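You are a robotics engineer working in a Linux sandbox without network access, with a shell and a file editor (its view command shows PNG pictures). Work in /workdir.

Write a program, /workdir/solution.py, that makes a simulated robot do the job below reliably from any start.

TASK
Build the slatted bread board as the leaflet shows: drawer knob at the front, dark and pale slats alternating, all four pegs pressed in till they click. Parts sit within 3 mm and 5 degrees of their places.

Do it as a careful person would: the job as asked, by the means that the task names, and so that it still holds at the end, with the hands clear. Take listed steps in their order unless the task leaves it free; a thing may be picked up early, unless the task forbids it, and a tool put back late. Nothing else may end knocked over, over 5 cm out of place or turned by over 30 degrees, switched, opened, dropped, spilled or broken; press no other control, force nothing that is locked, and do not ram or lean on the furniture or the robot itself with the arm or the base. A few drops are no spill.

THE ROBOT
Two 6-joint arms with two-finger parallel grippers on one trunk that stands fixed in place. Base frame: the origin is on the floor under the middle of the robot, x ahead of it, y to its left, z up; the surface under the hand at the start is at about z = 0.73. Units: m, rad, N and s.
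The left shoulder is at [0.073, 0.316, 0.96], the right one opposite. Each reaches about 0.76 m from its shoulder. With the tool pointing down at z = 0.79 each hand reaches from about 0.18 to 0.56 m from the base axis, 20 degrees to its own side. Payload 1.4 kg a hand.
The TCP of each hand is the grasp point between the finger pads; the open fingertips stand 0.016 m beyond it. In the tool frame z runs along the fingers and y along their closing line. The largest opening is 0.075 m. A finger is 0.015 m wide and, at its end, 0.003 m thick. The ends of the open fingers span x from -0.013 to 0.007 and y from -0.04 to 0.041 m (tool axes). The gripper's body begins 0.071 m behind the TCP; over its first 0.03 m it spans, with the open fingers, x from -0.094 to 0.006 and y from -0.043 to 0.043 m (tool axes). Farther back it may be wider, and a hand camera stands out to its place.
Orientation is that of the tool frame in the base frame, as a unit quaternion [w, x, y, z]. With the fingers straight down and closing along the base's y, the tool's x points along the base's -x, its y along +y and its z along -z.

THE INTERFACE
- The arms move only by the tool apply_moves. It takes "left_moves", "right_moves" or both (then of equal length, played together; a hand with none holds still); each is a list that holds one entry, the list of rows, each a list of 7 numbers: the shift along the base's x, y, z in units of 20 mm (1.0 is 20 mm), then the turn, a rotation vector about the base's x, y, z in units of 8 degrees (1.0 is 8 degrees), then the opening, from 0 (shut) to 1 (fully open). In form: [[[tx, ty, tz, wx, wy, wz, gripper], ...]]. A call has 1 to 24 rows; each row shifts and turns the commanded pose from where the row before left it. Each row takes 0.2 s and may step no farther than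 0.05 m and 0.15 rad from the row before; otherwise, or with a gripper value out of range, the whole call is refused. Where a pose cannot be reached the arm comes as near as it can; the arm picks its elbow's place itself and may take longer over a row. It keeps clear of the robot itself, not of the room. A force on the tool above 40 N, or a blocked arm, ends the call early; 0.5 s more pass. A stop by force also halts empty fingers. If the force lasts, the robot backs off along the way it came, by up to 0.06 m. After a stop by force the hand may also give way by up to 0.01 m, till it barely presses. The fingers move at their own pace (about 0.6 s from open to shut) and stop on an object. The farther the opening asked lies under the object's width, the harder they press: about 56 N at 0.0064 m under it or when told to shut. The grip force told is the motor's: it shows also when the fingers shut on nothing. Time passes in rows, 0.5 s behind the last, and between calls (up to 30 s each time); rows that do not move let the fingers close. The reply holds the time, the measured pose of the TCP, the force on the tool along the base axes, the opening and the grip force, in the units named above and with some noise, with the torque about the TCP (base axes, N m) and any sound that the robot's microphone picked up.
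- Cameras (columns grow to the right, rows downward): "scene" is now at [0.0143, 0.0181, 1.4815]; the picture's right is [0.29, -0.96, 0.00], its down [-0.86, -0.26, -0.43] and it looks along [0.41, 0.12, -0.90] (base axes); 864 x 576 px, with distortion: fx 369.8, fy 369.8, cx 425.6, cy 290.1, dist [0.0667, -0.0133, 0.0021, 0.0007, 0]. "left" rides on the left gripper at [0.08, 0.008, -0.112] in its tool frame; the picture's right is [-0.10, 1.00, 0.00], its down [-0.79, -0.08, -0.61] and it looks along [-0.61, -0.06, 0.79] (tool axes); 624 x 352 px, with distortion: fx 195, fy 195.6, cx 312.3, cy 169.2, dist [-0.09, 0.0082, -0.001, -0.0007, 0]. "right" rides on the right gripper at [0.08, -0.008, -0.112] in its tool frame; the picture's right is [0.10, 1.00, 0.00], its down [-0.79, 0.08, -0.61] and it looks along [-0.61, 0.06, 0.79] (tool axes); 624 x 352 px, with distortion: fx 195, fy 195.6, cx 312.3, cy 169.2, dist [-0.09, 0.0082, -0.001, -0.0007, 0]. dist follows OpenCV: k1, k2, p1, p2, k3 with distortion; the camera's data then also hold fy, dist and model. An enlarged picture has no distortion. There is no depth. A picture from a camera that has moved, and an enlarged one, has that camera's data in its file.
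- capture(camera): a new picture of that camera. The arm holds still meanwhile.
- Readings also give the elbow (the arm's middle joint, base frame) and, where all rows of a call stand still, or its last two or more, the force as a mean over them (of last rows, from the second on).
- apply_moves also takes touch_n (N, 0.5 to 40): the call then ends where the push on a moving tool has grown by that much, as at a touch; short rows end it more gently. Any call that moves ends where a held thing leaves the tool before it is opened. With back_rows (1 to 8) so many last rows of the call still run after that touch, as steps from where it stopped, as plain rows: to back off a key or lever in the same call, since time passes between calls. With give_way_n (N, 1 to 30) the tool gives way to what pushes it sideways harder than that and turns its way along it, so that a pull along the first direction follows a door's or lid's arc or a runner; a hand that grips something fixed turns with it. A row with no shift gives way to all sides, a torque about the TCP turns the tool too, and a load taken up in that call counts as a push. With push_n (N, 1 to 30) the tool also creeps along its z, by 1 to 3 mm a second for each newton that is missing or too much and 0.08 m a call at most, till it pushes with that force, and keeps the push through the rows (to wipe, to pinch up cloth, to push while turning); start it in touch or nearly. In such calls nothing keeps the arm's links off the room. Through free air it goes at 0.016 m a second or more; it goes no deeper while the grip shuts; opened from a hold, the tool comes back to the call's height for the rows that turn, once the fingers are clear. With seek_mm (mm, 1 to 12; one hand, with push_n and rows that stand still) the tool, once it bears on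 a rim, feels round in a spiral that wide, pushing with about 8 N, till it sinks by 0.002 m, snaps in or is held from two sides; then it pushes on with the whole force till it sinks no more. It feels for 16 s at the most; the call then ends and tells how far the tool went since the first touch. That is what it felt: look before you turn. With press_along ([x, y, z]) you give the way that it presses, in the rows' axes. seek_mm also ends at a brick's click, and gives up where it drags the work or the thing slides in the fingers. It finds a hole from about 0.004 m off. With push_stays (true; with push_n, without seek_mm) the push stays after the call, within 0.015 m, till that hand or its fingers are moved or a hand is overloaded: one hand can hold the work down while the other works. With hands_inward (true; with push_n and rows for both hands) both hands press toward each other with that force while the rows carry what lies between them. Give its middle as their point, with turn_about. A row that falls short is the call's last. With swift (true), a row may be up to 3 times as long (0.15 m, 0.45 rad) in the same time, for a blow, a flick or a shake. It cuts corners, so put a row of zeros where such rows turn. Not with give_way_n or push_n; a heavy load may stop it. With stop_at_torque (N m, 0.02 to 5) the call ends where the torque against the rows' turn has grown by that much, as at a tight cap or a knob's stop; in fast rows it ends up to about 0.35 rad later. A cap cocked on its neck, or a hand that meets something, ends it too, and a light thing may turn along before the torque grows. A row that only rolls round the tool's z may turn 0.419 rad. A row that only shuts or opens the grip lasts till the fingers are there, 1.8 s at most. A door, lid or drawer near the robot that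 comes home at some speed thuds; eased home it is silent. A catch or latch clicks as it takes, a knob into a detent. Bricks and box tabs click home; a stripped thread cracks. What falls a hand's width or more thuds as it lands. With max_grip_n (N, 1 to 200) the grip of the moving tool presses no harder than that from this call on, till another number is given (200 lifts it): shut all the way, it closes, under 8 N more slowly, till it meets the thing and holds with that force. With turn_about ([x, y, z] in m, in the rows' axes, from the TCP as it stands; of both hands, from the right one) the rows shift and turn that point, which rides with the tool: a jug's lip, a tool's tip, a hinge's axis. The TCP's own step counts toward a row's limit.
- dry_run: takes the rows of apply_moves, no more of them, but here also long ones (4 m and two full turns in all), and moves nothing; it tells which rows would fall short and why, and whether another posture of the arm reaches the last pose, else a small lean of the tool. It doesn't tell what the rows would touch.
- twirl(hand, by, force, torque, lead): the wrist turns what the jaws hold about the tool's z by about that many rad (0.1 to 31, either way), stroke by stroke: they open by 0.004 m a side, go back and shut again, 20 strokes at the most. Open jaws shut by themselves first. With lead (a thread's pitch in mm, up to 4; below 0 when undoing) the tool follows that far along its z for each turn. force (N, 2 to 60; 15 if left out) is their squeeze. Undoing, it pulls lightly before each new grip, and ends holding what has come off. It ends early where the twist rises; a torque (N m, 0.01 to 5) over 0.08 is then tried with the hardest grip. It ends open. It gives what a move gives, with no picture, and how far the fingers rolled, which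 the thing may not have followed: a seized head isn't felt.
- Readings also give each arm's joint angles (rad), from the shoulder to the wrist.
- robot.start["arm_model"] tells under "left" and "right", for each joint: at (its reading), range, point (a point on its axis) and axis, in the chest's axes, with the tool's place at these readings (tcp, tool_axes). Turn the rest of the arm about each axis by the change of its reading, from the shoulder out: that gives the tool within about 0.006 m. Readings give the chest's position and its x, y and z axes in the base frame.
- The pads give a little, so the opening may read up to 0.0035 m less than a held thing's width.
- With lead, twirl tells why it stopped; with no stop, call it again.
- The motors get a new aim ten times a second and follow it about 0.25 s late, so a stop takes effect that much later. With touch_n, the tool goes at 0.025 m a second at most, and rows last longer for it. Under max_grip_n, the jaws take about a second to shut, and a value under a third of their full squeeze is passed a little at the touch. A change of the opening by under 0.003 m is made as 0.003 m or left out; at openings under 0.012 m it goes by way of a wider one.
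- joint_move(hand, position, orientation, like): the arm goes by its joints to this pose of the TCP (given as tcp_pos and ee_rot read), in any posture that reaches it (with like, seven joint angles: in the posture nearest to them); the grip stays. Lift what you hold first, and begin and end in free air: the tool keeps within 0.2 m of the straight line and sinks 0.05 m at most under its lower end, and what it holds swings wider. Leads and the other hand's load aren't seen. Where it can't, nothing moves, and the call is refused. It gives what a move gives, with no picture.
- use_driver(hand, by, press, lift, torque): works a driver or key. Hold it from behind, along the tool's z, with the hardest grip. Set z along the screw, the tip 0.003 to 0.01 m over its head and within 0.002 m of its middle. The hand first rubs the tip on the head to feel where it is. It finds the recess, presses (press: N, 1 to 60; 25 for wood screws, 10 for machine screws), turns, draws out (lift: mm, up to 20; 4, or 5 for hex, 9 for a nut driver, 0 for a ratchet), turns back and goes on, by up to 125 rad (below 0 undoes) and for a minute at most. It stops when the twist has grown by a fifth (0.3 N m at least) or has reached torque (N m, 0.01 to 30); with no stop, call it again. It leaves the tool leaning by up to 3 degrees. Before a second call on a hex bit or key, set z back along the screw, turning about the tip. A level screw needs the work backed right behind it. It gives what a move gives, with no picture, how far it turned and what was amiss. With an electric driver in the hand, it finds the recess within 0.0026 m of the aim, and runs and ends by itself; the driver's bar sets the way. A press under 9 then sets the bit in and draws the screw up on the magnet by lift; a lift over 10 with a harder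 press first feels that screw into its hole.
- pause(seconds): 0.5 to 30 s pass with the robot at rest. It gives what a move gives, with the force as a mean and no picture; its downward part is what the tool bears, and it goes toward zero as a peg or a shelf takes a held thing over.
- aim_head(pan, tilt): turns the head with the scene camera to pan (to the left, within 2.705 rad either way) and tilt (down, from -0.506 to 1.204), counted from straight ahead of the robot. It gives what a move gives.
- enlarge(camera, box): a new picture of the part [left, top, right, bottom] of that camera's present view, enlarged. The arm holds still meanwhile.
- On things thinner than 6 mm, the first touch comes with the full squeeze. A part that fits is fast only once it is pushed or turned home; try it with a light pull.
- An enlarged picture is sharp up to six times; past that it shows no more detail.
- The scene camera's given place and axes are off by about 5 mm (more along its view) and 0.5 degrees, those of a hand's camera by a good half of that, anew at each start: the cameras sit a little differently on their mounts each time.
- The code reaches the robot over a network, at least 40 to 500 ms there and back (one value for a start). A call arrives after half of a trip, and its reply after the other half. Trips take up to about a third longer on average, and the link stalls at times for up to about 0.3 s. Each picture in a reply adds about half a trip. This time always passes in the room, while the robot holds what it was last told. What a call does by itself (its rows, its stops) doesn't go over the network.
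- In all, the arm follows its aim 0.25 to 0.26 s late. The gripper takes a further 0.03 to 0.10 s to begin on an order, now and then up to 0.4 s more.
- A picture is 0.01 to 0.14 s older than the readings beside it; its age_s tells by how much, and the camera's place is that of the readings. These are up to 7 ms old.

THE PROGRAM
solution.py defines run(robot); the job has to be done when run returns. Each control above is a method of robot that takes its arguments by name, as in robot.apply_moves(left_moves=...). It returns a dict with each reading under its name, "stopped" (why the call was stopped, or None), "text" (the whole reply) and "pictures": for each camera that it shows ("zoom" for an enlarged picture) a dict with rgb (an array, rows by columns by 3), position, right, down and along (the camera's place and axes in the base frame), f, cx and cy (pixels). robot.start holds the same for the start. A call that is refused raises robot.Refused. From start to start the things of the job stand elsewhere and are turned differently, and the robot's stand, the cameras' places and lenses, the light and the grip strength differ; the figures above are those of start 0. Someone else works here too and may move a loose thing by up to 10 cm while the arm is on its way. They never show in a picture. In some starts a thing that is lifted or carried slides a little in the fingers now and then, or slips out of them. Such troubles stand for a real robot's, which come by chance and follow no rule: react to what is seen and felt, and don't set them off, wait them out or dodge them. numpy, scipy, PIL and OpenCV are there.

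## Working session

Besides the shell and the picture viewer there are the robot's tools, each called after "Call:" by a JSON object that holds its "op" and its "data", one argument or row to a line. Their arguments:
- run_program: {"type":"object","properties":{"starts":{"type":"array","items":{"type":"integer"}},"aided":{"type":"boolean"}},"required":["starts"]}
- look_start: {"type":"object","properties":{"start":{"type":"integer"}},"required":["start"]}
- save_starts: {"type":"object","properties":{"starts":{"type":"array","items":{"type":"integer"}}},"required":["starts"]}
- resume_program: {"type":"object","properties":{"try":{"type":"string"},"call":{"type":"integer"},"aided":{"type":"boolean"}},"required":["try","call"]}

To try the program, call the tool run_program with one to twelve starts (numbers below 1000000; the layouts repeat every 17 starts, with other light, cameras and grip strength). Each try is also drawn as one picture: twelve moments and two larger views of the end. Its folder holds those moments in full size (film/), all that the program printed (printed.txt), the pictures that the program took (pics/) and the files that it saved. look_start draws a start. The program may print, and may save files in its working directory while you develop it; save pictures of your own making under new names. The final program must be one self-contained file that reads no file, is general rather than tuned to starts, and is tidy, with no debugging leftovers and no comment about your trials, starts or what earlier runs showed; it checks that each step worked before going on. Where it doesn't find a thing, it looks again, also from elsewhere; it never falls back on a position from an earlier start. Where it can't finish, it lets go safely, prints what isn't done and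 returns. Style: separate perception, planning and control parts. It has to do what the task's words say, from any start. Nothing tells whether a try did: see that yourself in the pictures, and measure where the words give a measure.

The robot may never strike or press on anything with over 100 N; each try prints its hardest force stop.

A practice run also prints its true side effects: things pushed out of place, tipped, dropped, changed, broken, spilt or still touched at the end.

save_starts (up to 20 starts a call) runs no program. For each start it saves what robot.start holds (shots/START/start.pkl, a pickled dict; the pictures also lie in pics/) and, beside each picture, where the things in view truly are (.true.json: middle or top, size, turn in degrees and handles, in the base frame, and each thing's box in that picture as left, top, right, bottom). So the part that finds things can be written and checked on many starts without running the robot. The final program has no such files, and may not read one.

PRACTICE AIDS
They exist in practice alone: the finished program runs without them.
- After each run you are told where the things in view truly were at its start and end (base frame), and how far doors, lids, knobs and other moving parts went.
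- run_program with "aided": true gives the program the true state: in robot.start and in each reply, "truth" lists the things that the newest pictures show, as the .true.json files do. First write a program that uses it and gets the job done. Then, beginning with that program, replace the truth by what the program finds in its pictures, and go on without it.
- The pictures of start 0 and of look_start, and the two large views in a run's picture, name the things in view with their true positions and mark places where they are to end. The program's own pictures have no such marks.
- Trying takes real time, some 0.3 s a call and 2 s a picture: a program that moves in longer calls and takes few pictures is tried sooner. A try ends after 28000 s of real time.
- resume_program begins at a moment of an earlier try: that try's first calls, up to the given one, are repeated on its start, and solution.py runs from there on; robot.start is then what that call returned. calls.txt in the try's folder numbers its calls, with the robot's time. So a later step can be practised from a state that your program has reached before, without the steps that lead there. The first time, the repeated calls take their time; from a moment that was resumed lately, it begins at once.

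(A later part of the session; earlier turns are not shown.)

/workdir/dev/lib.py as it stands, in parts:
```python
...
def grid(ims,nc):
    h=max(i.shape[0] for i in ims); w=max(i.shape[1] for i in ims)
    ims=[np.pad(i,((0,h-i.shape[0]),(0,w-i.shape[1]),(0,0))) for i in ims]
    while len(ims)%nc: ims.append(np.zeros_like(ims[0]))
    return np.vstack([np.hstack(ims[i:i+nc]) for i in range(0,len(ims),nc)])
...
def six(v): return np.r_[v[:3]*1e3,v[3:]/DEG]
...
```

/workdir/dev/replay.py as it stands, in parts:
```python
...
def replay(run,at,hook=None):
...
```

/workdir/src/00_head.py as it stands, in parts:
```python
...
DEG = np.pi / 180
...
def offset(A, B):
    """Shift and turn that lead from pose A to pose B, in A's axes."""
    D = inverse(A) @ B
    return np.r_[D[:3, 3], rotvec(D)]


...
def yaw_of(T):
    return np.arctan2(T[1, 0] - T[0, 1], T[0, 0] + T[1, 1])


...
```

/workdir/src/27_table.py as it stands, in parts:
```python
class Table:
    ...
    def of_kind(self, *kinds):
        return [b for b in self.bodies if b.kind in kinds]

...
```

```bash
cd /workdir; cat src/70_job.py dev/tail.py build.sh dev/lib.py dev/replay.py dev/pics.py dev/t16.py dev/ed.py
```

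```text
# ---------------------------------------------------------------------------
# The job
# ---------------------------------------------------------------------------

# seats: the poses, in the base's frame, in which a part may be left at this place
Place = namedtuple("Place", "name kind seats")


def place(name, kind, xyz, yaws):
    return Place(name, kind, np.array([flat_pose(*np.array(xyz) * MM, yaw * DEG) for yaw in yaws]))


RAIL_TOP = BASE_TOP + RAIL_HEIGHT
SLAT_Z = RAIL_TOP - NOTCH_DEPTH
PEG_Z = RAIL_TOP + KEEPER_HEIGHT - PEG_SHAFT
SIDES = (("right", 1), ("left", -1))
STEPS = [
    [place(side + " rail", "rail", (s * RAIL_X, 0, BASE_TOP), [90 + 90 * s]) for side, s in SIDES],
    [place("back rail", "back", (0, BACK_Y, BASE_TOP), (90, -90))],
    [place("drawer", "drawer", (0, -1, BASE_TOP), [0])],
    [place("dark slat %d" % (k + 4), "dark", (0, k * NOTCH_PITCH, SLAT_Z), (90, -90)) for k in (3, 1, -1, -3)],
    [place("pale slat %d" % (k + 4), "pale", (0, k * NOTCH_PITCH, SLAT_Z), (90, -90)) for k in (2, 0, -2)],
    [place(side + " keeper", "keeper", (s * RAIL_X, 0, RAIL_TOP), (0, 180)) for side, s in SIDES],
    [place("%s %s peg" % (end, side), "peg", (s * RAIL_X, e * HOLE_Y, PEG_Z + PEG_SHORT), range(0, 360, 10))
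     for end, e in (("back", 1), ("front", -1)) for side, s in SIDES],
]
PATIENCE = 14


def note(*words):
    pass


class Job:
    def __init__(self, robot):
        self.robot = robot
        self.hands = [Hand(robot, side) for side in ("left", "right")]
        self.table = Table()
        self.eyes = Eyes(robot, self.hands, self.table)
        self.planner = Planner(self.hands, self.table)
        self.skills = Skills(self.hands, self.table, self.eyes, self.planner)
        self.done, self.checked, self.clicked = {}, set(), set()

    def take_stock(self):
        """Clears the hands away and brings the model of the table up to date."""
        for hand in self.hands:
            self.skills.withdraw(hand)
        if self.table.base is None:
            self.eyes.aim_head(0.15, 1.1)
            if not self.eyes.first_survey():
                raise Setback("the mats or the base weren't found")
            return
        if not self.eyes.view_table(whole=True):
            raise Setback("the board wasn't found")
        self.check_parts()
        self.eyes.survey()

    def check_parts(self):
        """Measures the parts fitted lately; those that aren't in their places count as loose again."""
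        all_well = True
        for spot in itertools.chain(*STEPS):
            part = self.done.get(spot.name)
            if part is None or spot.name in self.checked:
                continue
            seat = part.T
            share = self.eyes.stray_of(part)
            miss = np.linalg.norm(miss_of(part, seat), axis=1).max()
            if share > 0.5 and miss < (1.8 if part.kind == "keeper" else 2.5) * MM:
                self.checked.add(spot.name)
                if part.kind not in ("keeper", "drawer"):
                    part.put(seat)
                continue
            all_well = False
            del self.done[spot.name]
            part.ride_on(None)
        return all_well

    def fill(self, spots):
        """Takes a part to one of these places, or to where it can be taken better."""
        table, planner, skills = self.table, self.planner, self.skills
        parts = sorted(table.loose(spots[0].kind), key=lambda b: b.centre[0])
        options = [(planner.move_for(parts, table.base.T @ s.seats), s) for s in spots]
        options = [o for o in options if o[0]]
        if not options:
            raise Setback("no way was found to fit the " + spots[0].name)
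        move, spot = max(options, key=lambda o: o[0].cost)
        hand, part, rest = move.hand, move.part, move.rest
        note("MOVE", spot.name, hand.side, move.cost, move.roll, rest is not None)
        skills.take(move)
        goals = table.base.T @ spot.seats
        k = planner.goal_for(hand, part, goals) if rest is None else None
        if k is not None:
            skills.put_in(hand, spot.seats[k])
            self.done[spot.name] = part
        elif rest is not None:
            skills.put_down(hand, rest)
        else:
            raise Setback("the %s can't be fitted as it is held" % part.kind)

    def draw_board_near(self):
        """Slides the board toward the robot, by a rail, till both arms can work on all of it."""
        table, base = self.table, self.table.base
        mats = table.of_kind("mat")
        front = min(mat.corners[:, 0].min() for mat in mats)
        heading = np.mean([yaw_of(mat.T) for mat in mats])
        middle = np.mean([mat.T[:2, 3] for mat in mats], 0)
        x = max(0.39, front + 0.085)
        goal = flat_pose(x, middle[1] + (x - middle[0]) * np.tan(heading), TABLE_Z, heading - np.pi / 2)
        way = offset(base.T, goal)
        if abs(way[1]) < 15 * MM and abs(way[5]) < 7 * DEG:
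            return
        moves = [self.planner.direct(rail, (goal @ rail.local)[None]) for rail in table.of_kind("rail")]
        move = min((m for m in moves if m), key=lambda m: m.cost)
        note("DRAG", move.hand.side, move.cost, way / spread(1, 1))
        self.skills.slide(move, base, goal, 8 * MM)

    def inspect(self):
        for hand in self.hands:
            self.skills.park(hand)
        if not (self.eyes.view_table(whole=False) and self.check_parts()):
            raise Setback("a part isn't in its place")

    def build(self):
        for number, step in enumerate(STEPS):
            if all(spot.name in self.checked for spot in step):
                continue
            if number == 1:
                self.draw_board_near()
                self.inspect()
            for _ in range(3 * len(step)):
                spots = [s for s in step if s.name not in self.done]
                if spots:
                    self.fill(spots if number == 0 else spots[:1])
            if any(spot.name not in self.done for spot in step):
                raise Setback("a part couldn't be brought to its place")
            self.inspect()
        for spot in STEPS[-1]:
            if spot.name not in self.clicked and self.skills.press(self.done[spot.name]):
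                self.clicked.add(spot.name)
        self.inspect()

    def work(self):
        for _ in range(PATIENCE):
            try:
                self.take_stock()
                self.build()
                return
            except (Setback, self.robot.Refused) as setback:
                note("SETBACK", setback)


def run(robot):
    Job(robot).work()


# ======================= development only =======================
import pickle, time, traceback
np.set_printoptions(precision=1, suppress=True, linewidth=200)
LIMIT = 2700; _T0 = time.time(); _LOG = []; _NOTES = open("notes.txt", "w"); _CLOCK = [0.0]


def note(*words):
    text = " ".join("%.2f" % w if isinstance(w, float) else str(np.array(w).ravel()) if isinstance(w, (np.ndarray, list, tuple)) else str(w) for w in words)
    _NOTES.write("%d %.0f %s\n" % (len(_LOG), _CLOCK[0], text)); _NOTES.flush()


class Recorder:
    def __init__(self, robot):
        self.robot, self.start, self.Refused = robot, robot.start, robot.Refused

    def __getattr__(self, name):
        def call(**kw):
            if time.time() - _T0 > LIMIT: raise RuntimeError('dev time limit')
            reply = getattr(self.robot, name)(**kw)
            _LOG.append((name, kw, reply)); _CLOCK[0] = reply.get("time_s", _CLOCK[0])
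            if reply.get("stopped"): note("STOP", reply["stopped"][:90])
            if "click" in reply["text"] or "thud" in reply["text"] or "sound" in reply["text"]: note("SOUND", {k: v for k, v in reply.items() if "sound" in k or "hear" in k} or reply["text"][-200:])
            return reply
        return call


def run(robot):
    rec = Recorder(robot); t0 = time.time(); job = None
    try:
        job = Job(rec)
        DEV(job)
    except Exception:
        note(traceback.format_exc()); print(traceback.format_exc()[-200:])
    finally:
        pickle.dump((robot.start, _LOG), open("log.pkl", "wb"))
        print("done", len(job.done), "clicked", len(job.clicked), "real %.0f" % (time.time() - t0))


def DEV(job):
    job.work()

PATIENCE = 5
#!/bin/bash
# usage: build.sh [dev [extra.py]]
cd /workdir; cat src/*.py > solution.py
if [ "$1" = dev ]; then cat dev/tail.py $2 >> solution.py; fi
python3 -c "compile(open('/workdir/solution.py').read(),'s','exec')"
import glob,os,pickle,json,time,sys
os.environ.setdefault('OMP_NUM_THREADS','1'); os.environ.setdefault('OPENBLAS_NUM_THREADS','1')
for _f in sorted(glob.glob('/workdir/src/*.py')): exec(compile(open(_f).read(),_f,'exec'))
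np.set_printoptions(precision=2,suppress=True,linewidth=170)
def draw(fit,k=0,sc=2):
    e=fit.edges[k]; im=cv2.resize(e.view.rgb[:,:,::-1],None,fx=sc,fy=sc,interpolation=cv2.INTER_CUBIC)
    d,w=e.peaks(); mv=e.linearise([])[0]
    ok=((np.abs(d-mv[:,None])<2.2*e.noise[:,None])&(w>0.3)).any(1)
    for uv,o in zip(e.uv+mv[:,None]*e.normal,ok):
        cv2.circle(im,tuple(np.round(((uv+0.5)*sc-0.5)*8).astype(int)),10,(0,255,0) if o else (255,0,255),-1,cv2.LINE_AA,3)
    return im
def grid(ims,nc):
    h=max(i.shape[0] for i in ims); w=max(i.shape[1] for i in ims)
    ims=[np.pad(i,((0,h-i.shape[0]),(0,w-i.shape[1]),(0,0))) for i in ims]
    while len(ims)%nc: ims.append(np.zeros_like(ims[0]))
    return np.vstack([np.hstack(ims[i:i+nc]) for i in range(0,len(ims),nc)])
KIND={'bread board base':'base','notched rail':'rail','back rail':'back','crumb drawer':'drawer','dark slat':'dark','pale slat':'pale','keeper strip':'keeper','locking peg':'peg'}
def truth_bodies(truth):
    out=[]
    for t in truth:
        k=KIND[t['name']]
        if t['tilt']>1: continue
        a=t['yaw']*DEG+(np.pi/2 if k in('back','dark','pale') else 0)
        T=flat_pose(t['centre'][0],t['centre'][1],t['foot_top_z'][0],a)
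        if k=='drawer': T=T@pose((0,0.0195,0))
        out.append(Body(k,T))
    return out
def six(v): return np.r_[v[:3]*1e3,v[3:]/DEG]
def undist(p):
    K=np.array([[p['f'],0,p['cx']],[0,p['fy'],p['cy']],[0,0,1]]); K2=K.copy(); K2[1,1]=p['f']
    return dict(p,rgb=cv2.undistort(p['rgb'],K,np.array(p['dist'],float),None,K2))
def survey_tiles(tiles,verbose=True):
    cam=Frame(camera_pose(tiles[0])); views=[View(p,cam) for p in tiles]
    area=(0.15,-0.56),(0.72,0.70); B=[]; F=Finder(PlanView(views,*area),B); t=time.time()
    F.find('mat',2,0.35); F.find('base',1,0.45)
    free={cam:spread(5,0.5)}; free.update({b:leeway(b,5,2) for b in B})
    f=Fit(views,B,free).refine(5*MM,3*MM,1.9*MM)
    F.plan=PlanView(views,*area); F.find_kit()
    free={cam:spread(5,0.5)}; free.update({b:leeway(b,5,2) for b in B})
    f=Fit(views,B,free).refine(3*MM,1.9*MM)
    if verbose:
        print('time',time.time()-t,F.plan.mat_hue,six(f.strayed()[:6]))
        for b in B: print(b.kind,b.centre*1e3,round(yaw_of(b.T)/DEG,1),round(angle_between(b.T[:3,2],UP)/DEG,1),np.round(f.support([b]),2))
    return cam,views,B,f
def compare(B,truth):
    out=[]
    for t in truth:
        c=[b for b in B if b.kind==KIND[t['name']]]
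        if not c: out.append((t['name'],None)); continue
        b=min(c,key=lambda b:np.linalg.norm(b.centre-t['centre'])); out.append((t['name'],(b.centre-t['centre'])*1e3))
    return out
def wire(view,bodies,sc=2,im=None,col=(0,255,255)):
    if im is None: im=cv2.resize(view.rgb[:,:,::-1],None,fx=sc,fy=sc,interpolation=cv2.INTER_CUBIC)
    for b in bodies:
        pts,_=outline_points(view,b,3)
        if not len(pts): continue
        W=carry(b.T,pts); ok=view.shows(W); uv,d=view.project(W[ok])
        if not len(uv): continue
        met=cast(view.frame.T[:3,3],view.rays(uv),bodies)[0]
        for p in uv[met>d-0.002]: cv2.circle(im,tuple(np.round(((p+0.5)*sc-0.5)*8).astype(int)),5,col,-1,cv2.LINE_AA,3)
    return im
# Replays a logged run through the present code (as long as the calls agree in kind).
from lib import *
import copy
class Stop(BaseException): pass
def _nocopy(self,memo): return self
Shape.__deepcopy__=_nocopy
class Replay:
    Refused=KeyError
    def __init__(s,run,upto,at):
        s.start,s.L=pickle.load(open(f'/workdir/runs/{run}/log.pkl','rb')); s.k=0; s.upto=upto; s.at=at; s.shots={}
    def __getattr__(s,name):
        if name.startswith('__'): raise AttributeError(name)
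        def call(**kw):
            if s.k in s.at and s.job.last:
                h,v=s.job.last
                s.shots[s.k]=copy.deepcopy((v,s.job.table,h.bodies,h.frame,h.load))
            if s.k>=min(s.upto,len(s.L)): raise Stop()
            n,_,r=s.L[s.k]; s.k+=1
            if n!=name: print('diverged at',s.k,n,name); raise Stop()
            return r
        return call
def replay(run,at,hook=None):
    r=Replay(run,max(at),at); job=Job(r); r.job=job; job.last=None
    for h in job.hands:
        def wrap(h=h,f=h.picture):
            def g(*a,**k):
                v=f(*a,**k); job.last=(h,v); return v
            return g
        h.picture=wrap()
    if hook: hook(job)
    try: job.work()
    except (Stop,Setback): pass
    return r.shots
# usage: pics.py run out ncols scale call1 call2 ... (nearest picture at or before that call count)
import sys,pickle,cv2,numpy as np
run,out,nc,sc=sys.argv[1],sys.argv[2],int(sys.argv[3]),float(sys.argv[4])
start,L=pickle.load(open(f'/workdir/runs/{run}/log.pkl','rb'))
ims=[]
want=[]
for a in sys.argv[5:]:
    if '-' in a: x,y=map(int,a.split('-')); want+=[k for k in range(x,min(y,len(L))+1) if L[k-1][2].get('pictures')]
    else:
        k=int(a)
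        while not L[k-1][2].get('pictures'): k-=1
        want.append(k)
for k in want:
    p=list(L[k-1][2]['pictures'].values())[0]
    im=cv2.resize(p['rgb'][:,:,::-1],None,fx=sc,fy=sc,interpolation=cv2.INTER_AREA if sc<1 else cv2.INTER_CUBIC)
    cv2.putText(im,str(k),(5,20),0,0.7,(0,255,255),2); ims.append(im)
h=max(i.shape[0] for i in ims); w=max(i.shape[1] for i in ims)
ims=[np.pad(i,((0,h-i.shape[0]),(0,w-i.shape[1]),(0,0))) for i in ims]
while len(ims)%nc: ims.append(np.zeros_like(ims[0]))
cv2.imwrite(out,np.vstack([np.hstack(ims[i:i+nc]) for i in range(0,len(ims),nc)]))
from lib import *
class R: pass
def load_map(run):
    L=pickle.load(open(f'/workdir/runs/{run}/log.pkl','rb')); r=R()
    if run.startswith('005'): r.start=L[0][1]; tiles=[x['pictures']['zoom'] for t,x in L if t=='tile']
    else: r.start=L[0]; tiles=[x['pictures']['zoom'] for n,k,x in L[1] if n=='enlarge' and k['camera']=='scene'][1:5]
    job=Job(r); tb=job.table
    cam,views,B,f=survey_tiles(tiles,False)
    tb.bodies=B; tb.base=tb.of_kind('base')[0]; tb.bound(); tb.add_racks()
    return job
def desc(m):
    G=m.grasp; return f'{m.hand.side} cost {m.cost:.1f} roll {m.roll} tilt {angle_between(-(m.part.T@G)[:3,2],UP)/DEG:.0f} pitch {angle_between(-G[:3,2],UP)/DEG:.0f}'
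if __name__=='__main__':
  for s in sys.argv[1:]:
    job=load_map(s); P=job.planner; tb=job.table
    print(s,tb.base.centre,[round(b.T[2,2]) for b in tb.of_kind('peg')])
    for n,step in enumerate(STEPS):
        if n==1:
            mats=tb.of_kind('mat'); front=min(m.corners[:,0].min() for m in mats); mid=np.mean([m.T[:2,3] for m in mats],0)
            goal=flat_pose(max(0.39,front+0.085),mid[1],TABLE_Z,-np.pi/2)
            tb.base.put(goal)
        for spot in step:
            if n<6:
                b=tb.loose(spot.kind)
                if b: b[0].parent=tb.base; b[0].local=spot.seats[0].copy()
                continue
            for _ in range(3):
                t=time.time(); goals=tb.base.T@spot.seats
                m=P.move_for(sorted(tb.loose(spot.kind),key=lambda b:b.centre[0]),goals)
                if m is None: print('  ',spot.name,'NONE'); break
                print('  ',spot.name,desc(m),'' if m.rest is None else f'REST {m.rest[:3,3]} {yaw_of(m.rest)/DEG:.0f}',f'{time.time()-t:.1f}s',end=' ')
                if m.rest is None:
                    m.part.parent=tb.base; m.part.local=pose((0,0,-0.012))@spot.seats[0]
                    h,T=P.press_for(m.part); print('press',h.side,round(angle_between(-T[:3,2],UP)/DEG)); break
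                m.part.put(m.rest); print()
def sub(f,a,b):
    f='/workdir/src/'+f; s=open(f).read(); assert s.count(a)==1,(f,a,s.count(a)); open(f,'w').write(s.replace(a,b))
def cut(f,a,b,new):
    """replace from the start of a up to the start of b (None: end of file)"""
    f='/workdir/src/'+f; s=open(f).read(); assert s.count(a)==1,(f,a,s.count(a)); i=s.index(a); j=len(s) if b is None else s.index(b,i+1)
    open(f,'w').write(s[:i]+new+s[j:])
```

```bash
cd /workdir; for s in 0 2 10 13 4 5; do echo == $s; grep -E "SETBACK|MOVE|STOP|SOUND|DRAG|Trace|Error|gone|found" runs/009_start$s/notes.txt | cut -c1-150; done
```

```text
== 0
9 7 MOVE right rail left 6.20 0 True
32 50 MOVE right rail left 0.00 0 False
52 79 MOVE left rail left 0.00 0 False
54 81 SETBACK the rail isn't where it was
60 87 gone rail [  0. 530.] [340.5  -8.2 755. ]
60 87 found rail [331.1 -32.7 766.6] -101.20 [-57.2  -2.5   1.5]
60 87 SETBACK no way was found to fit the left rail
64 87 SETBACK no way was found to fit the left rail
68 87 SETBACK no way was found to fit the left rail
72 87 SETBACK no way was found to fit the left rail
== 2
9 8 MOVE right rail right 6.27 0 True
17 32 SETBACK the rail isn't where it was
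23 38 gone rail [  0. 384.] [ 332.9 -201.4  755. ]
23 38 found rail [ 331.1 -230.9  755. ] -87.19 [ 0.   0.  57.3]
23 38 MOVE right rail right 6.27 0 True
38 75 MOVE right rail right 0.00 0 False
58 108 MOVE left rail left 1.07 0 False
88 155 DRAG left 0.00 [  3.4 -55.3  -0.   -0.   -0.    0.6]
101 177 MOVE back rail left 1.92 0 False
139 241 MOVE drawer right 0.04 0 False
162 277 MOVE dark slat 7 left 0.83 0 False
181 310 SETBACK the dark didn't go right in
194 331 MOVE dark slat 7 left 0.80 0 False
212 364 MOVE dark slat 5 left 0.04 0 False
229 392 MOVE dark slat 3 left 0.04 0 False
249 422 MOVE dark slat 1 left 0.04 0 False
270 456 MOVE pale slat 6 left 0.27 0 False
289 486 MOVE pale slat 4 left 0.04 0 False
307 514 MOVE pale slat 2 left 0.04 0 False
323 542 SETBACK the pale didn't go right in
336 560 MOVE pale slat 2 left 0.04 0 False
369 621 MOVE right keeper right 0.00 0 False
385 647 MOVE left keeper right 1.40 0 False
404 677 MOVE back right peg left 0.94 0 False
426 710 MOVE back left peg left 0.00 0 False
446 737 MOVE front right peg left 2.66 0 False
452 748 SETBACK something holds the left hand back
458 751 gone peg [ 0.5 48. ] [501.1 -51.4 777.3]
458 751 gone peg [ 0.6 47. ] [494.5 126.6 776.9]
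458 751 found holder [513.3 130.5 745. ] 0.00 [ 0.   0.  57.3]
458 751 found peg [513.3 130.5 761. ] 0.00 [ 0.   0.  57.3]
458 751 found holder [520.1 -53.6 745. ] 0.00 [ 0.   0.  57.3]
458 751 found peg [520.1 -53.6 761. ] 0.00 [ 0.   0.  57.3]
458 751 found holder [416.1 223.8 753. ] -0.00 [ 0.   0.  57.3]
458 751 found holder [346.  222.7 753. ] -0.00 [ 0.  -0.  57.3]
458 751 MOVE back right peg right 0.31 0 False
460 758 SETBACK the peg isn't where it was
== 10
9 8 MOVE right rail right 6.97 0 True
29 56 MOVE right rail right 0.51 0 False
50 91 MOVE left rail right 3.11 0 False
72 124 DRAG left 0.00 [  9.2 -92.9  -0.    0.    0.    2. ]
92 161 MOVE back rail left 4.00 -8 False
119 207 MOVE drawer right 0.04 0 False
142 246 SETBACK a part isn't in its place
146 246 MOVE drawer left 0.04 0 False
153 263 STOP stopped in row 6 (left hand): the held thing left the tool; the commanded pose is now the 
153 263 SETBACK the drawer slipped out of the fingers
159 270 gone drawer [  0.4 556. ] [378.3  25.2 804. ]
159 270 found drawer [375.9  26.5 761.1] -87.90 [-0.   0.  57.3]
159 270 MOVE drawer left 0.04 0 False
183 311 MOVE dark slat 7 left 0.67 0 False
203 346 MOVE dark slat 5 left 0.04 0 False
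222 381 SETBACK the dark didn't go right in
235 399 MOVE dark slat 7 left 0.85 0 False
277 490 SETBACK the dark didn't go in
291 511 SETBACK no way was found to fit the dark slat 7
== 13
9 7 MOVE right rail right 8.34 0 True
22 39 STOP stopped in row 6 (right hand): the held thing left the tool; the commanded pose is now the
22 39 SETBACK the rail slipped out of the fingers
28 44 gone rail [  0.2 570. ] [ 438.8 -206.9  798.6]
28 44 found rail [ 433.8 -204.6  755. ] -86.78 [ 0.   0.  57.3]
28 44 MOVE right rail right 8.54 0 True
44 70 MOVE right rail right 1.25 0 False
67 109 MOVE left rail right 2.49 0 False
90 139 SETBACK a part isn't in its place
94 139 gone rail [  0.4 483. ] [ 563.3 -107.6  761.2]
94 139 found rail [ 552.8 -109.   761.4] 98.67 [-57.2   2.9  -0.1]
94 139 SETBACK no way was found to fit the right rail
98 139 SETBACK no way was found to fit the right rail
102 139 SETBACK no way was found to fit the right rail
== 4
9 8 MOVE right rail left 0.29 0 False
34 63 MOVE left rail left 0.68 0 False
55 96 DRAG left 0.00 [   3.5 -113.9    0.    -0.    -0.    -1.3]
68 123 MOVE back rail left 6.11 -15 False
72 132 SETBACK the back isn't where it was
79 140 MOVE back rail left 6.09 -15 False
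106 193 MOVE drawer right 1.09 0 False
135 245 MOVE dark slat 7 left 0.04 0 False
152 276 MOVE dark slat 5 left 0.04 0 False
170 306 MOVE dark slat 3 left 0.04 0 False
187 336 MOVE dark slat 1 left 1.62 0 False
207 377 MOVE pale slat 6 left 0.04 0 False
226 411 MOVE pale slat 4 left 0.90 0 False
256 470 MOVE pale slat 2 left 3.31 0 False
275 506 MOVE right keeper right 1.47 0 False
293 538 MOVE left keeper right 11.23 -8 True
301 552 SETBACK the right camera doesn't show what it should
305 558 SETBACK something holds the right hand back
308 562 SETBACK the right camera doesn't show what it should
321 578 MOVE left keeper right 11.04 -8 True
335 609 MOVE left keeper left 0.00 0 False
355 647 MOVE back right peg left 0.08 0 False
376 684 MOVE back left peg left 0.00 0 False
405 741 SETBACK the peg didn't go right in
== 5
9 8 MOVE right rail right 6.62 0 True
31 60 MOVE right rail right 0.81 0 False
51 96 MOVE left rail right 3.57 0 False
70 129 DRAG left 0.00 [ 21.6 -94.4  -0.   -0.    0.    1.3]
90 168 MOVE back rail left 5.36 -8 False
117 216 MOVE drawer right 0.04 0 False
123 228 SETBACK the fingers missed the drawer
130 236 gone drawer [  0.5 346. ] [ 382.9 -363.4  755. ]
130 236 found drawer [ 382.9 -358.   755. ] 89.72 [-0.   0.  57.3]
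130 236 MOVE drawer right 0.04 0 False
155 287 SETBACK a part isn't in its place
159 287 MOVE drawer left 0.04 0 False
182 332 MOVE dark slat 7 left 0.79 0 False
201 369 MOVE dark slat 5 left 0.04 0 False
220 403 MOVE dark slat 3 left 0.04 0 False
239 436 MOVE dark slat 1 left 0.04 0 False
258 472 SETBACK the dark didn't go right in
270 492 SETBACK no way was found to fit the dark slat 7
274 492 SETBACK no way was found to fit the dark slat 7
```

```bash
cd /workdir; sed -n 1,60p runs/009_start0/notes.txt | cut -c1-170; echo; awk '$1>=160 && $1<=215' runs/009_start2/notes.txt | cut -c1-170;  echo; awk '$1>=400' runs/009_start2/notes.txt | cut -c1-170
```

```text
9 7 MOVE right rail left 6.20 0 True
17 29 seen rail 0.89 126 [-0.3  0.2 -0.  -0.   0.  -0.2]
19 31 seen rail 0.88 115 [-0.1 -0.5 -0.  -0.   0.  -0.2]
23 36 shut 23.80 [-0.1  1.1  0.8 -0.4 -0.   0.1]
25 38 held 0.94 86 [-1.7 -0.1 -0.5  0.   0.   0.7]
27 43 held 0.77 75 [-0.4 -0.1  0.7 -0.  -0.6  0.1]
32 50 MOVE right rail left 0.00 0 False
35 57 seen rail 0.76 82 [ 0.2  0.9 -0.   0.   0.   0.1]
37 59 seen rail 0.75 79 [-0.1  0.3 -0.   0.   0.   0.1]
39 62 shut 23.80 [-0.6 -0.7  0.   0.   0.1  0.3]
41 64 held 0.82 65 [-0.6  0.  -0.3  0.   0.1 -0.4]
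43 69 seen base 0.74 129 [ 0.4 -0.2  0.   0.  -0.  -0.1]
43 69 held 0.75 72 [ 0.  -0.  -0.2 -0.   0.1 -0.1]
45 71 seen base 0.73 49 [-0.2 -0.   0.   0.  -0.   0. ]
45 71 held 0.75 103 [ 0.  -0.  -0.1  0.   0.1 -0. ]
48 74 aimed [-0.3  0.1 -1.  -0.4  0.3 -1.4]
49 75 gate [ 0.5  0.9 -2.9  0.5  1.2 -3.7]
50 76 home [0.3 0.4 0.6 0.3 0.7 0.2]
52 79 MOVE left rail left 0.00 0 False
54 81 seen rail 0.07 114 [ 5.1  2.5  0.   0.   0.  -2.3]
54 81 SETBACK the rail isn't where it was
60 87 board 0.84 [ 0.   0.2  0.   0.   0.  -0. ]
60 87 check rail 0.94 [-0.3 -0.1 -0.3]
60 87 gone rail [  0. 530.] [340.5  -8.2 755. ]
60 87 found rail [331.1 -32.7 766.6] -101.20 [-57.2  -2.5   1.5]
60 87 SETBACK no way was found to fit the left rail
64 87 board 0.84 [-0. -0.  0.  0.  0.  0.]
64 87 SETBACK no way was found to fit the left rail
68 87 board 0.84 [ 0. -0.  0.  0.  0.  0.]
68 87 SETBACK no way was found to fit the left rail
72 87 board 0.84 [ 0. -0.  0.  0.  0.  0.]
72 87 SETBACK no way was found to fit the left rail

162 277 board 0.75 [-2.   1.3  0.   0.   0.  -0.7]
162 277 check drawer 0.67 [-0.5 -0.5  0.2]
162 277 MOVE dark slat 7 left 0.83 0 False
164 282 seen dark 0.92 61 [-0.1  0.1  0.  -0.  -0.  -0. ]
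166 284 seen dark 0.90 67 [-0.1  0.2  0.  -0.  -0.   0.1]
168 287 shut 11.00 [ 0.7  0.3 -0.3  0.1  0.  -0. ]
170 289 held 0.97 33 [-0.1 -0.1 -0.  -0.1  0.2 -0.3]
173 297 seen base 0.90 354 [ 0.8 -0.4 -0.   0.   0.   0. ]
173 297 held 0.74 27 [ 0.2 -0.1 -0.1  0.  -0.2  0.1]
175 299 seen base 0.88 269 [ 0.1 -0.4  0.  -0.  -0.  -0. ]
175 299 held 0.76 33 [-0.   0.   0.1 -0.  -0.  -0. ]
178 303 aimed [-0.9 -0.3 -1.3 -1.2 -0.2 -1. ]
179 306 gate [ 0.1  1.6 -2.6  1.2  1.7 -3.3]
180 309 gate [ 0.3  2.  -3.5  1.3  2.1 -4.3]
181 310 home [-0.2  1.6  4.4  0.8  1.6  3.6]
181 310 SETBACK the dark didn't go right in
185 320 held 0.94 33 [-1.3  0.  -0.2 -0.   0.7 -0.1]
194 331 board 0.86 [-0.9  0.8  0.   0.   0.  -0.2]
194 331 MOVE dark slat 7 left 0.80 0 False
196 337 seen dark 0.89 62 [-0.1 -0.2  0.  -0.  -0.  -0. ]
198 340 seen dark 0.90 67 [-0.1  0.2  0.  -0.  -0.  -0. ]
200 342 shut 10.90 [ 0.5 -0.  -1.4  0.1  0.2 -0.3]
202 344 held 1.00 33 [-0.7 -0.1 -0.  -0.1  0.2 -0.2]
205 353 seen base 0.92 355 [ 0.8 -0.5 -0.   0.   0.   0.1]
205 353 held 0.81 26 [ 0.2 -0.1 -0.1  0.  -0.2  0.1]
207 355 seen base 0.89 282 [ 0.2 -0.   0.  -0.  -0.  -0. ]
207 355 held 0.77 31 [-0.1  0.   0.1  0.   0.  -0. ]
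208 357 aimed [ 0.2  0.1 -0.3  0.1  0.1 -0.7]
209 360 gate [ 0.6  0.3 -7.   1.3  0.3 -5.9]
210 362 home [ 0.   0.2 -1.8  0.8  0.3 -1. ]
212 364 MOVE dark slat 5 left 0.04 0 False
214 368 seen dark 0.70 57 [ 0.  -0.4  0.   0.   0.  -0. ]

400 670 home [ 0.7  0.  -0.4  0.7 -0.   0.3]
404 677 board 0.82 [-0.3 -0.2 -0.   0.   0.   0.1]
404 677 check keeper 0.82 [-0.5  0.4  0.1]
404 677 check keeper 0.84 [0.3 0.4 0.1]
404 677 MOVE back right peg left 0.94 0 False
406 681 seen peg 1.00 21 [ 0.3  0.2 -0.   0.   0.   0. ]
408 684 seen peg 0.75 20 [ 0.2  0.2 -0.   0.   0.   0. ]
411 688 shut 14.20 [ 0.4 -0.  -0.  -0.1  0.  -0. ]
413 690 held 0.81 26 [-0.7 -0.1  0.2  0.1 -0.2 -0. ]
415 695 seen base 0.96 300 [ 0.2 -0.1  0.   0.   0.  -0.1]
415 695 held 0.88 26 [ 0.2 -0.   0.1  0.   0.  -0. ]
418 698 seen base 0.89 181 [-0.4  0.3  0.   0.   0.  -0. ]
418 698 held 0.84 55 [-0.1  0.1  0.3 -0.1 -0.2  0. ]
420 700 aimed [ 0.2 -0.4  0.4]
421 701 gate [ 0.7  0.  -1. ]
422 705 gate [ 1.3 -0.8 -2.7]
423 707 home [ 1.7 -1.1  3.5]
426 710 seen peg 0.19 16 [ -0.   -0.  -10.9   0.    0.    0. ]
426 710 peg z 16.00
426 710 MOVE back left peg left 0.00 0 False
428 714 seen peg 1.00 20 [ 0.3 -0.  -0.   0.   0.   0. ]
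430 716 seen peg 1.00 21 [-0.1  0.4 -0.   0.   0.   0. ]
432 719 shut 14.60 [-0.   0.2  0.2  0.2  0.3 -0.1]
434 721 held 0.89 27 [-0.7 -0.   0.5 -0.3 -0.9  0. ]
436 724 seen base 0.89 466 [ 0.6  0.3 -0.   0.  -0.   0.1]
436 724 held 0.89 27 [-0.1 -0.   0.2 -0.  -0.2  0. ]
439 727 seen base 0.92 247 [-0.5 -0.1  0.   0.  -0.   0.1]
439 727 held 0.84 61 [-0.5  0.1  0.3 -0.   0.1  0. ]
441 730 aimed [ 0.6  0.  -0.3]
442 732 gate [ 0.1 -0.6 -2.8]
443 734 home [ 0.6 -1.   2.2]
446 737 seen peg 0.59 17 [ 0.  -0.1 -0.4  0.   0.   0. ]
446 737 peg z 15.63
446 737 MOVE front right peg left 2.66 0 False
448 743 seen peg 1.00 17 [-0.   0.   0.8  0.  -0.   0. ]
450 745 seen peg 1.00 17 [-0.1  0.   0.1  0.   0.1 -0. ]
452 748 SETBACK something holds the left hand back
458 751 board 0.82 [ 0.3 -0.4  0.   0.  -0.  -0.2]
458 751 check peg 0.48 [0.5 2.2 0. ]
458 751 check peg 0.55 [2.3 1.3 0. ]
458 751 gone peg [ 0.5 48. ] [501.1 -51.4 777.3]
458 751 gone peg [ 0.6 47. ] [494.5 126.6 776.9]
458 751 found holder [513.3 130.5 745. ] 0.00 [ 0.   0.  57.3]
458 751 found peg [513.3 130.5 761. ] 0.00 [ 0.   0.  57.3]
458 751 found holder [520.1 -53.6 745. ] 0.00 [ 0.   0.  57.3]
458 751 found peg [520.1 -53.6 761. ] 0.00 [ 0.   0.  57.3]
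458 751 found holder [416.1 223.8 753. ] -0.00 [ 0.   0.  57.3]
458 751 found holder [346.  222.7 753. ] -0.00 [ 0.  -0.  57.3]
458 751 MOVE back right peg right 0.31 0 False
460 758 seen peg 0.44 16 [3.8 0.5 0.  0.  0.  0. ]
460 758 SETBACK the peg isn't where it was
```

```bash
cd /workdir; ls runs/009_start0 runs/009_start0/film; cat runs/009_start0/printed.txt; tail -n 30 runs/009_start0/calls.txt | cut -c1-200
```

```text
runs/009_start0:
calls.txt
film
film.png
log.pkl
notes.txt
pics
printed.txt
solution.py

runs/009_start0/film:
00_0s.png
01_6s.png
02_21s.png
03_29s.png
04_35s.png
05_50s.png
06_55s.png
07_69s.png
08_75s.png
09_81s.png
10_93s.png
11_96s.png
done 1 clicked 0 real 253
43 69.2 s enlarge
44 71.0 s apply_moves
45 71.1 s enlarge
46 72.3 s apply_moves
47 73.2 s apply_moves
48 74.0 s apply_moves
49 75.0 s apply_moves
50 76.0 s apply_moves
51 77.0 s apply_moves
52 78.6 s apply_moves
53 80.8 s apply_moves
54 80.9 s enlarge
55 82.7 s apply_moves
56 86.7 s apply_moves
57 86.8 s enlarge
58 87.0 s enlarge
59 87.2 s enlarge
60 87.3 s enlarge
61 90.4 s enlarge
62 90.6 s enlarge
63 90.8 s enlarge
64 91.2 s enlarge
65 92.9 s enlarge
66 93.1 s enlarge
67 93.3 s enlarge
68 93.5 s enlarge
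69 95.8 s enlarge
70 95.9 s enlarge
71 96.1 s enlarge
72 96.3 s enlarge
```

View /workdir/runs/009_start0/film.png

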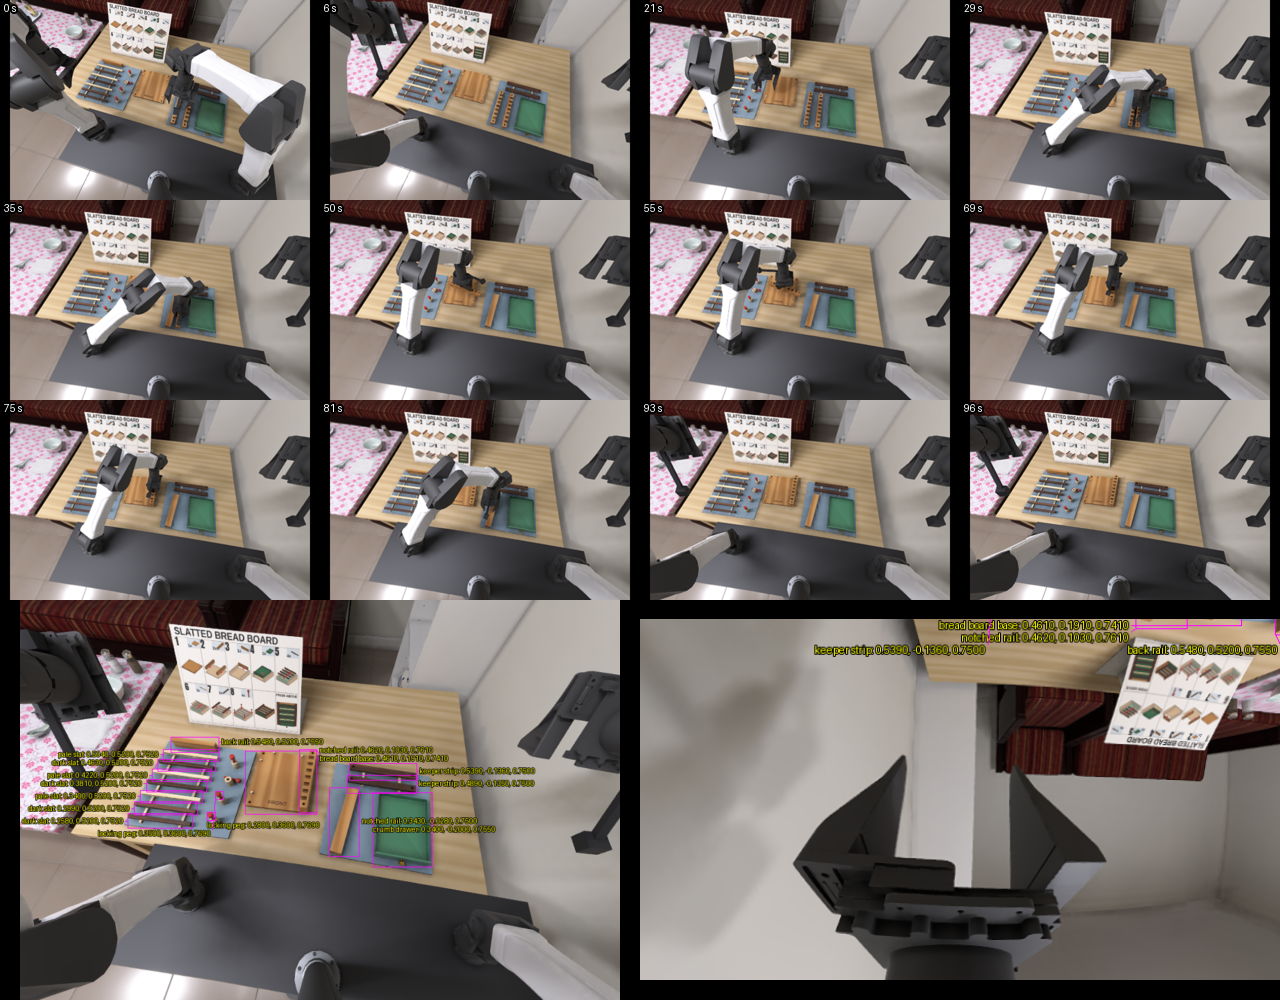

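```bash
cd /workdir; python3 dev/pics.py 009_start0 tmp/a.png 2 1.0 17-27; python3 - <<'E'
import pickle,numpy as np
np.set_printoptions(precision=3,suppress=True,linewidth=200)
s,L=pickle.load(open('/workdir/runs/009_start0/log.pkl','rb'))
for k in range(15,28):
    n,kw,r=L[k]
    print(k+1,n,[ (a,len(b[0])) for a,b in kw.items() if 'moves' in a], r.get('left_tcp_pos'),r.get('left_wrist_force'),r.get('left_width'),r['text'][-80:].replace('\n',' ') if 'hear' in r['text'] or 'thud' in r['text'] else '')
E
```

```text
16 apply_moves [('left_moves', 13)] [0.308, -0.0749, 0.8098] [-1.8, 2.6, 0.3] 0.044 
17 enlarge [] None None None 
18 apply_moves [('left_moves', 3)] [0.3046, -0.0793, 0.7932] [-1.1, 0.3, 0.6] 0.044 
19 enlarge [] None None None 
20 apply_moves [('left_moves', 4)] [0.3007, -0.087, 0.772] [0.0, 0.7, -1.1] 0.044 
21 apply_moves [('left_moves', 1)] [0.3008, -0.0831, 0.7669] [2.8, -3.2, 0.7] 0.044 
22 apply_moves [('left_moves', 1)] [0.3009, -0.0816, 0.7667] [-1.2, 0.5, 0.5] 0.044 
23 apply_moves [('left_moves', 1)] [0.3021, -0.0806, 0.7667] [-1.5, 0.0, 1.1] 0.0238 
24 apply_moves [('left_moves', 6)] [0.3016, -0.0777, 0.8088] [0.2, -1.5, -2.6] 0.0238 
25 enlarge [] None None None 
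26 apply_moves [('left_moves', 15)] [0.451, 0.1233, 0.7926] [-0.1, 0.1, -0.1] 0.0238 
27 enlarge [] None None None 
28 apply_moves [('left_moves', 4)] [0.451, 0.125, 0.7746] [-2.4, -0.3, 0.3] 0.0238 
```

View /workdir/tmp/a.png

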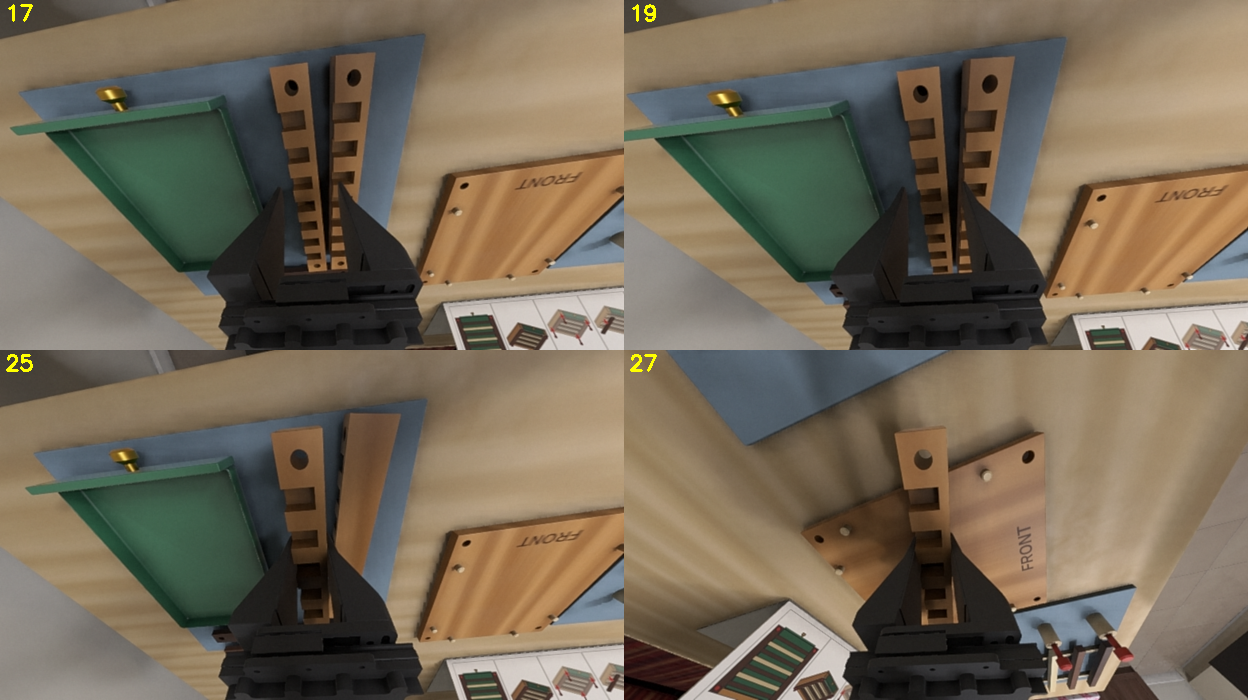

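```bash
cd /workdir/dev; cat > t25.py <<'E'
from replay import *
sh=replay('009_start0',[19,25])
v,tb,hb,hf,load=sh[19]
for r in tb.of_kind('rail'): print(r.centre*1e3,yaw_of(r.T)/DEG)
print(hf.T)
a,b=tb.of_kind('rail'); print(six(offset(a.T,b.T)))
s,L=pickle.load(open('/workdir/runs/009_start0/log.pkl','rb'))
for k in range(17,24):
    n,kw,r=L[k]
    if n=='apply_moves': print(k+1,np.array(kw['left_moves'][0])*[20,20,20,8,8,8,75], r['text'][:400])
ims=[cv2.resize(list(L[k-1][2]['pictures'].values())[0]['rgb'][20:300,200:480,::-1],None,fx=2.3,fy=2.3,interpolation=cv2.INTER_CUBIC) for k in (19,25)]
cv2.imwrite('../tmp/a.png',grid(ims,2))
E
python3 t25.py
```

```text
[339.65 -72.23 755.04] -92.30447235171836
[342.03  -6.55 755.04] -91.77781212050088
[[-1.    0.04  0.01  0.31]
 [ 0.04  1.    0.01 -0.07]
 [-0.01  0.01 -1.    0.79]
 [ 0.    0.    0.    1.  ]]
[-65.72  -0.26   0.01  -0.     0.     0.53]
18 [[-1.05 -1.12 -3.95 -0.23  0.18  0.03 44.  ]
 [-2.11 -2.24 -7.9  -0.47  0.36  0.06 44.  ]
 [-1.06 -1.12 -3.95 -0.23  0.18  0.03 44.  ]] time_s: 31.3
left_tcp_pos: [0.3046, -0.0793, 0.7932]
left_ee_rot: [0.016, 0.009, 1.0, -0.019]
left_wrist_force: [-1.1, 0.3, 0.6]
left_torque: [0.02, 0.0, 0.03]
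left_width: 0.044
left_finger_force: 0.2
left_joint angles: [0.922, 0.911, 0.0, 1.251, 0.93, 1.573, 0.904]
left_elbow: [0.198, 0.118, 1.122]
right_tcp_pos: [0.3267, -0.3005, 1.161]
right_ee_rot: [0.452, 0.002, 0.892, -0.002]
right_wrist_for
20 [[-0.32 -0.36 -4.31 -0.04  0.03 -0.05 44.  ]
 [-0.65 -0.71 -8.62 -0.07  0.07 -0.09 44.  ]
 [-0.66 -0.71 -8.62 -0.07  0.07 -0.09 44.  ]
 [-0.33 -0.35 -4.31 -0.04  0.03 -0.05 44.  ]] time_s: 33.4
left_tcp_pos: [0.3007, -0.087, 0.772]
left_ee_rot: [0.007, 0.007, 0.999, -0.032]
left_wrist_force: [0.0, 0.7, -1.1]
left_torque: [-0.08, 0.07, 0.05]
left_width: 0.044
left_finger_force: 0.1
left_joint angles: [0.929, 0.953, 0.0, 1.265, 0.862, 1.543, 0.913]
left_elbow: [0.201, 0.1121, 1.113]
right_tcp_pos: [0.3267, -0.3005, 1.161]
right_ee_rot: [0.452, 0.002, 0.892, -0.002]
right_wrist
21 [[ 0.62  2.65 -2.2   0.59 -0.34 -0.21 44.  ]] time_s: 34.2
left_tcp_pos: [0.3008, -0.0831, 0.7669]
left_ee_rot: [0.015, 0.011, 1.0, -0.024]
left_wrist_force: [2.8, -3.2, 0.7]
left_torque: [0.07, 0.0, -0.05]
left_width: 0.044
left_finger_force: 0.1
left_joint angles: [0.93, 0.953, 0.0, 1.285, 0.848, 1.564, 0.909]
left_elbow: [0.201, 0.1109, 1.1131]
right_tcp_pos: [0.3267, -0.3005, 1.161]
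right_ee_rot: [0.452, 0.002, 0.892, -0.002]
right_wrist_
22 [[ 0.57  0.7   0.35  0.13  0.12 -0.   44.  ]] time_s: 35.0
left_tcp_pos: [0.3009, -0.0816, 0.7667]
left_ee_rot: [0.011, 0.01, 1.0, -0.021]
left_wrist_force: [-1.2, 0.5, 0.5]
left_torque: [-0.03, -0.04, 0.0]
left_width: 0.044
left_finger_force: 0.0
left_joint angles: [0.929, 0.956, 0.0, 1.279, 0.857, 1.562, 0.909]
left_elbow: [0.201, 0.1109, 1.1121]
right_tcp_pos: [0.3267, -0.3005, 1.161]
right_ee_rot: [0.452, 0.002, 0.892, -0.002]
right_wrist
23 [[0. 0. 0. 0. 0. 0. 0.]] time_s: 36.5
left_tcp_pos: [0.3021, -0.0806, 0.7667]
left_ee_rot: [0.013, 0.012, 1.0, -0.018]
left_wrist_force: [-1.5, 0.0, 1.1]
left_mean force: [-1.78, 1.44, 1.18]
left_torque: [-0.03, -0.15, -0.1]
left_width: 0.0238
left_finger_force: 56.0
left_joint angles: [0.927, 0.96, 0.0, 1.274, 0.864, 1.569, 0.904]
left_elbow: [0.202, 0.111, 1.111]
right_tcp_pos: [0.3267, -0.3005, 1.161]
right_ee_rot: [0.
24 [[-0.01  0.14  5.04  0.   -0.    0.    0.  ]
 [-0.02  0.14  5.04  0.   -0.    0.    0.  ]
 [-0.02  0.16  5.87  0.   -0.    0.    0.  ]
 [-0.04  0.33 11.75  0.   -0.    0.    0.  ]
 [-0.05  0.34 11.74  0.   -0.    0.    0.  ]
 [-0.03  0.17  5.87  0.   -0.    0.    0.  ]] time_s: 38.4
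left_tcp_pos: [0.3016, -0.0777, 0.8088]
left_ee_rot: [0.01, 0.012, 1.0, -0.014]
left_wrist_force: [0.2, -1.5, -2.6]
left_torque: [-0.01, 0.03, 0.0]
left_width: 0.0238
left_finger_force: 55.8
left_joint angles: [0.925, 0.892, 0.0, 1.225, 0.99, 1.569, 0.902]
left_elbow: [0.196, 0.1198, 1.1262]
right_tcp_pos: [0.3267, -0.3005, 1.161]
right_ee_rot: [0.452, 0.002, 0.892, -0.002]
right_wris
```

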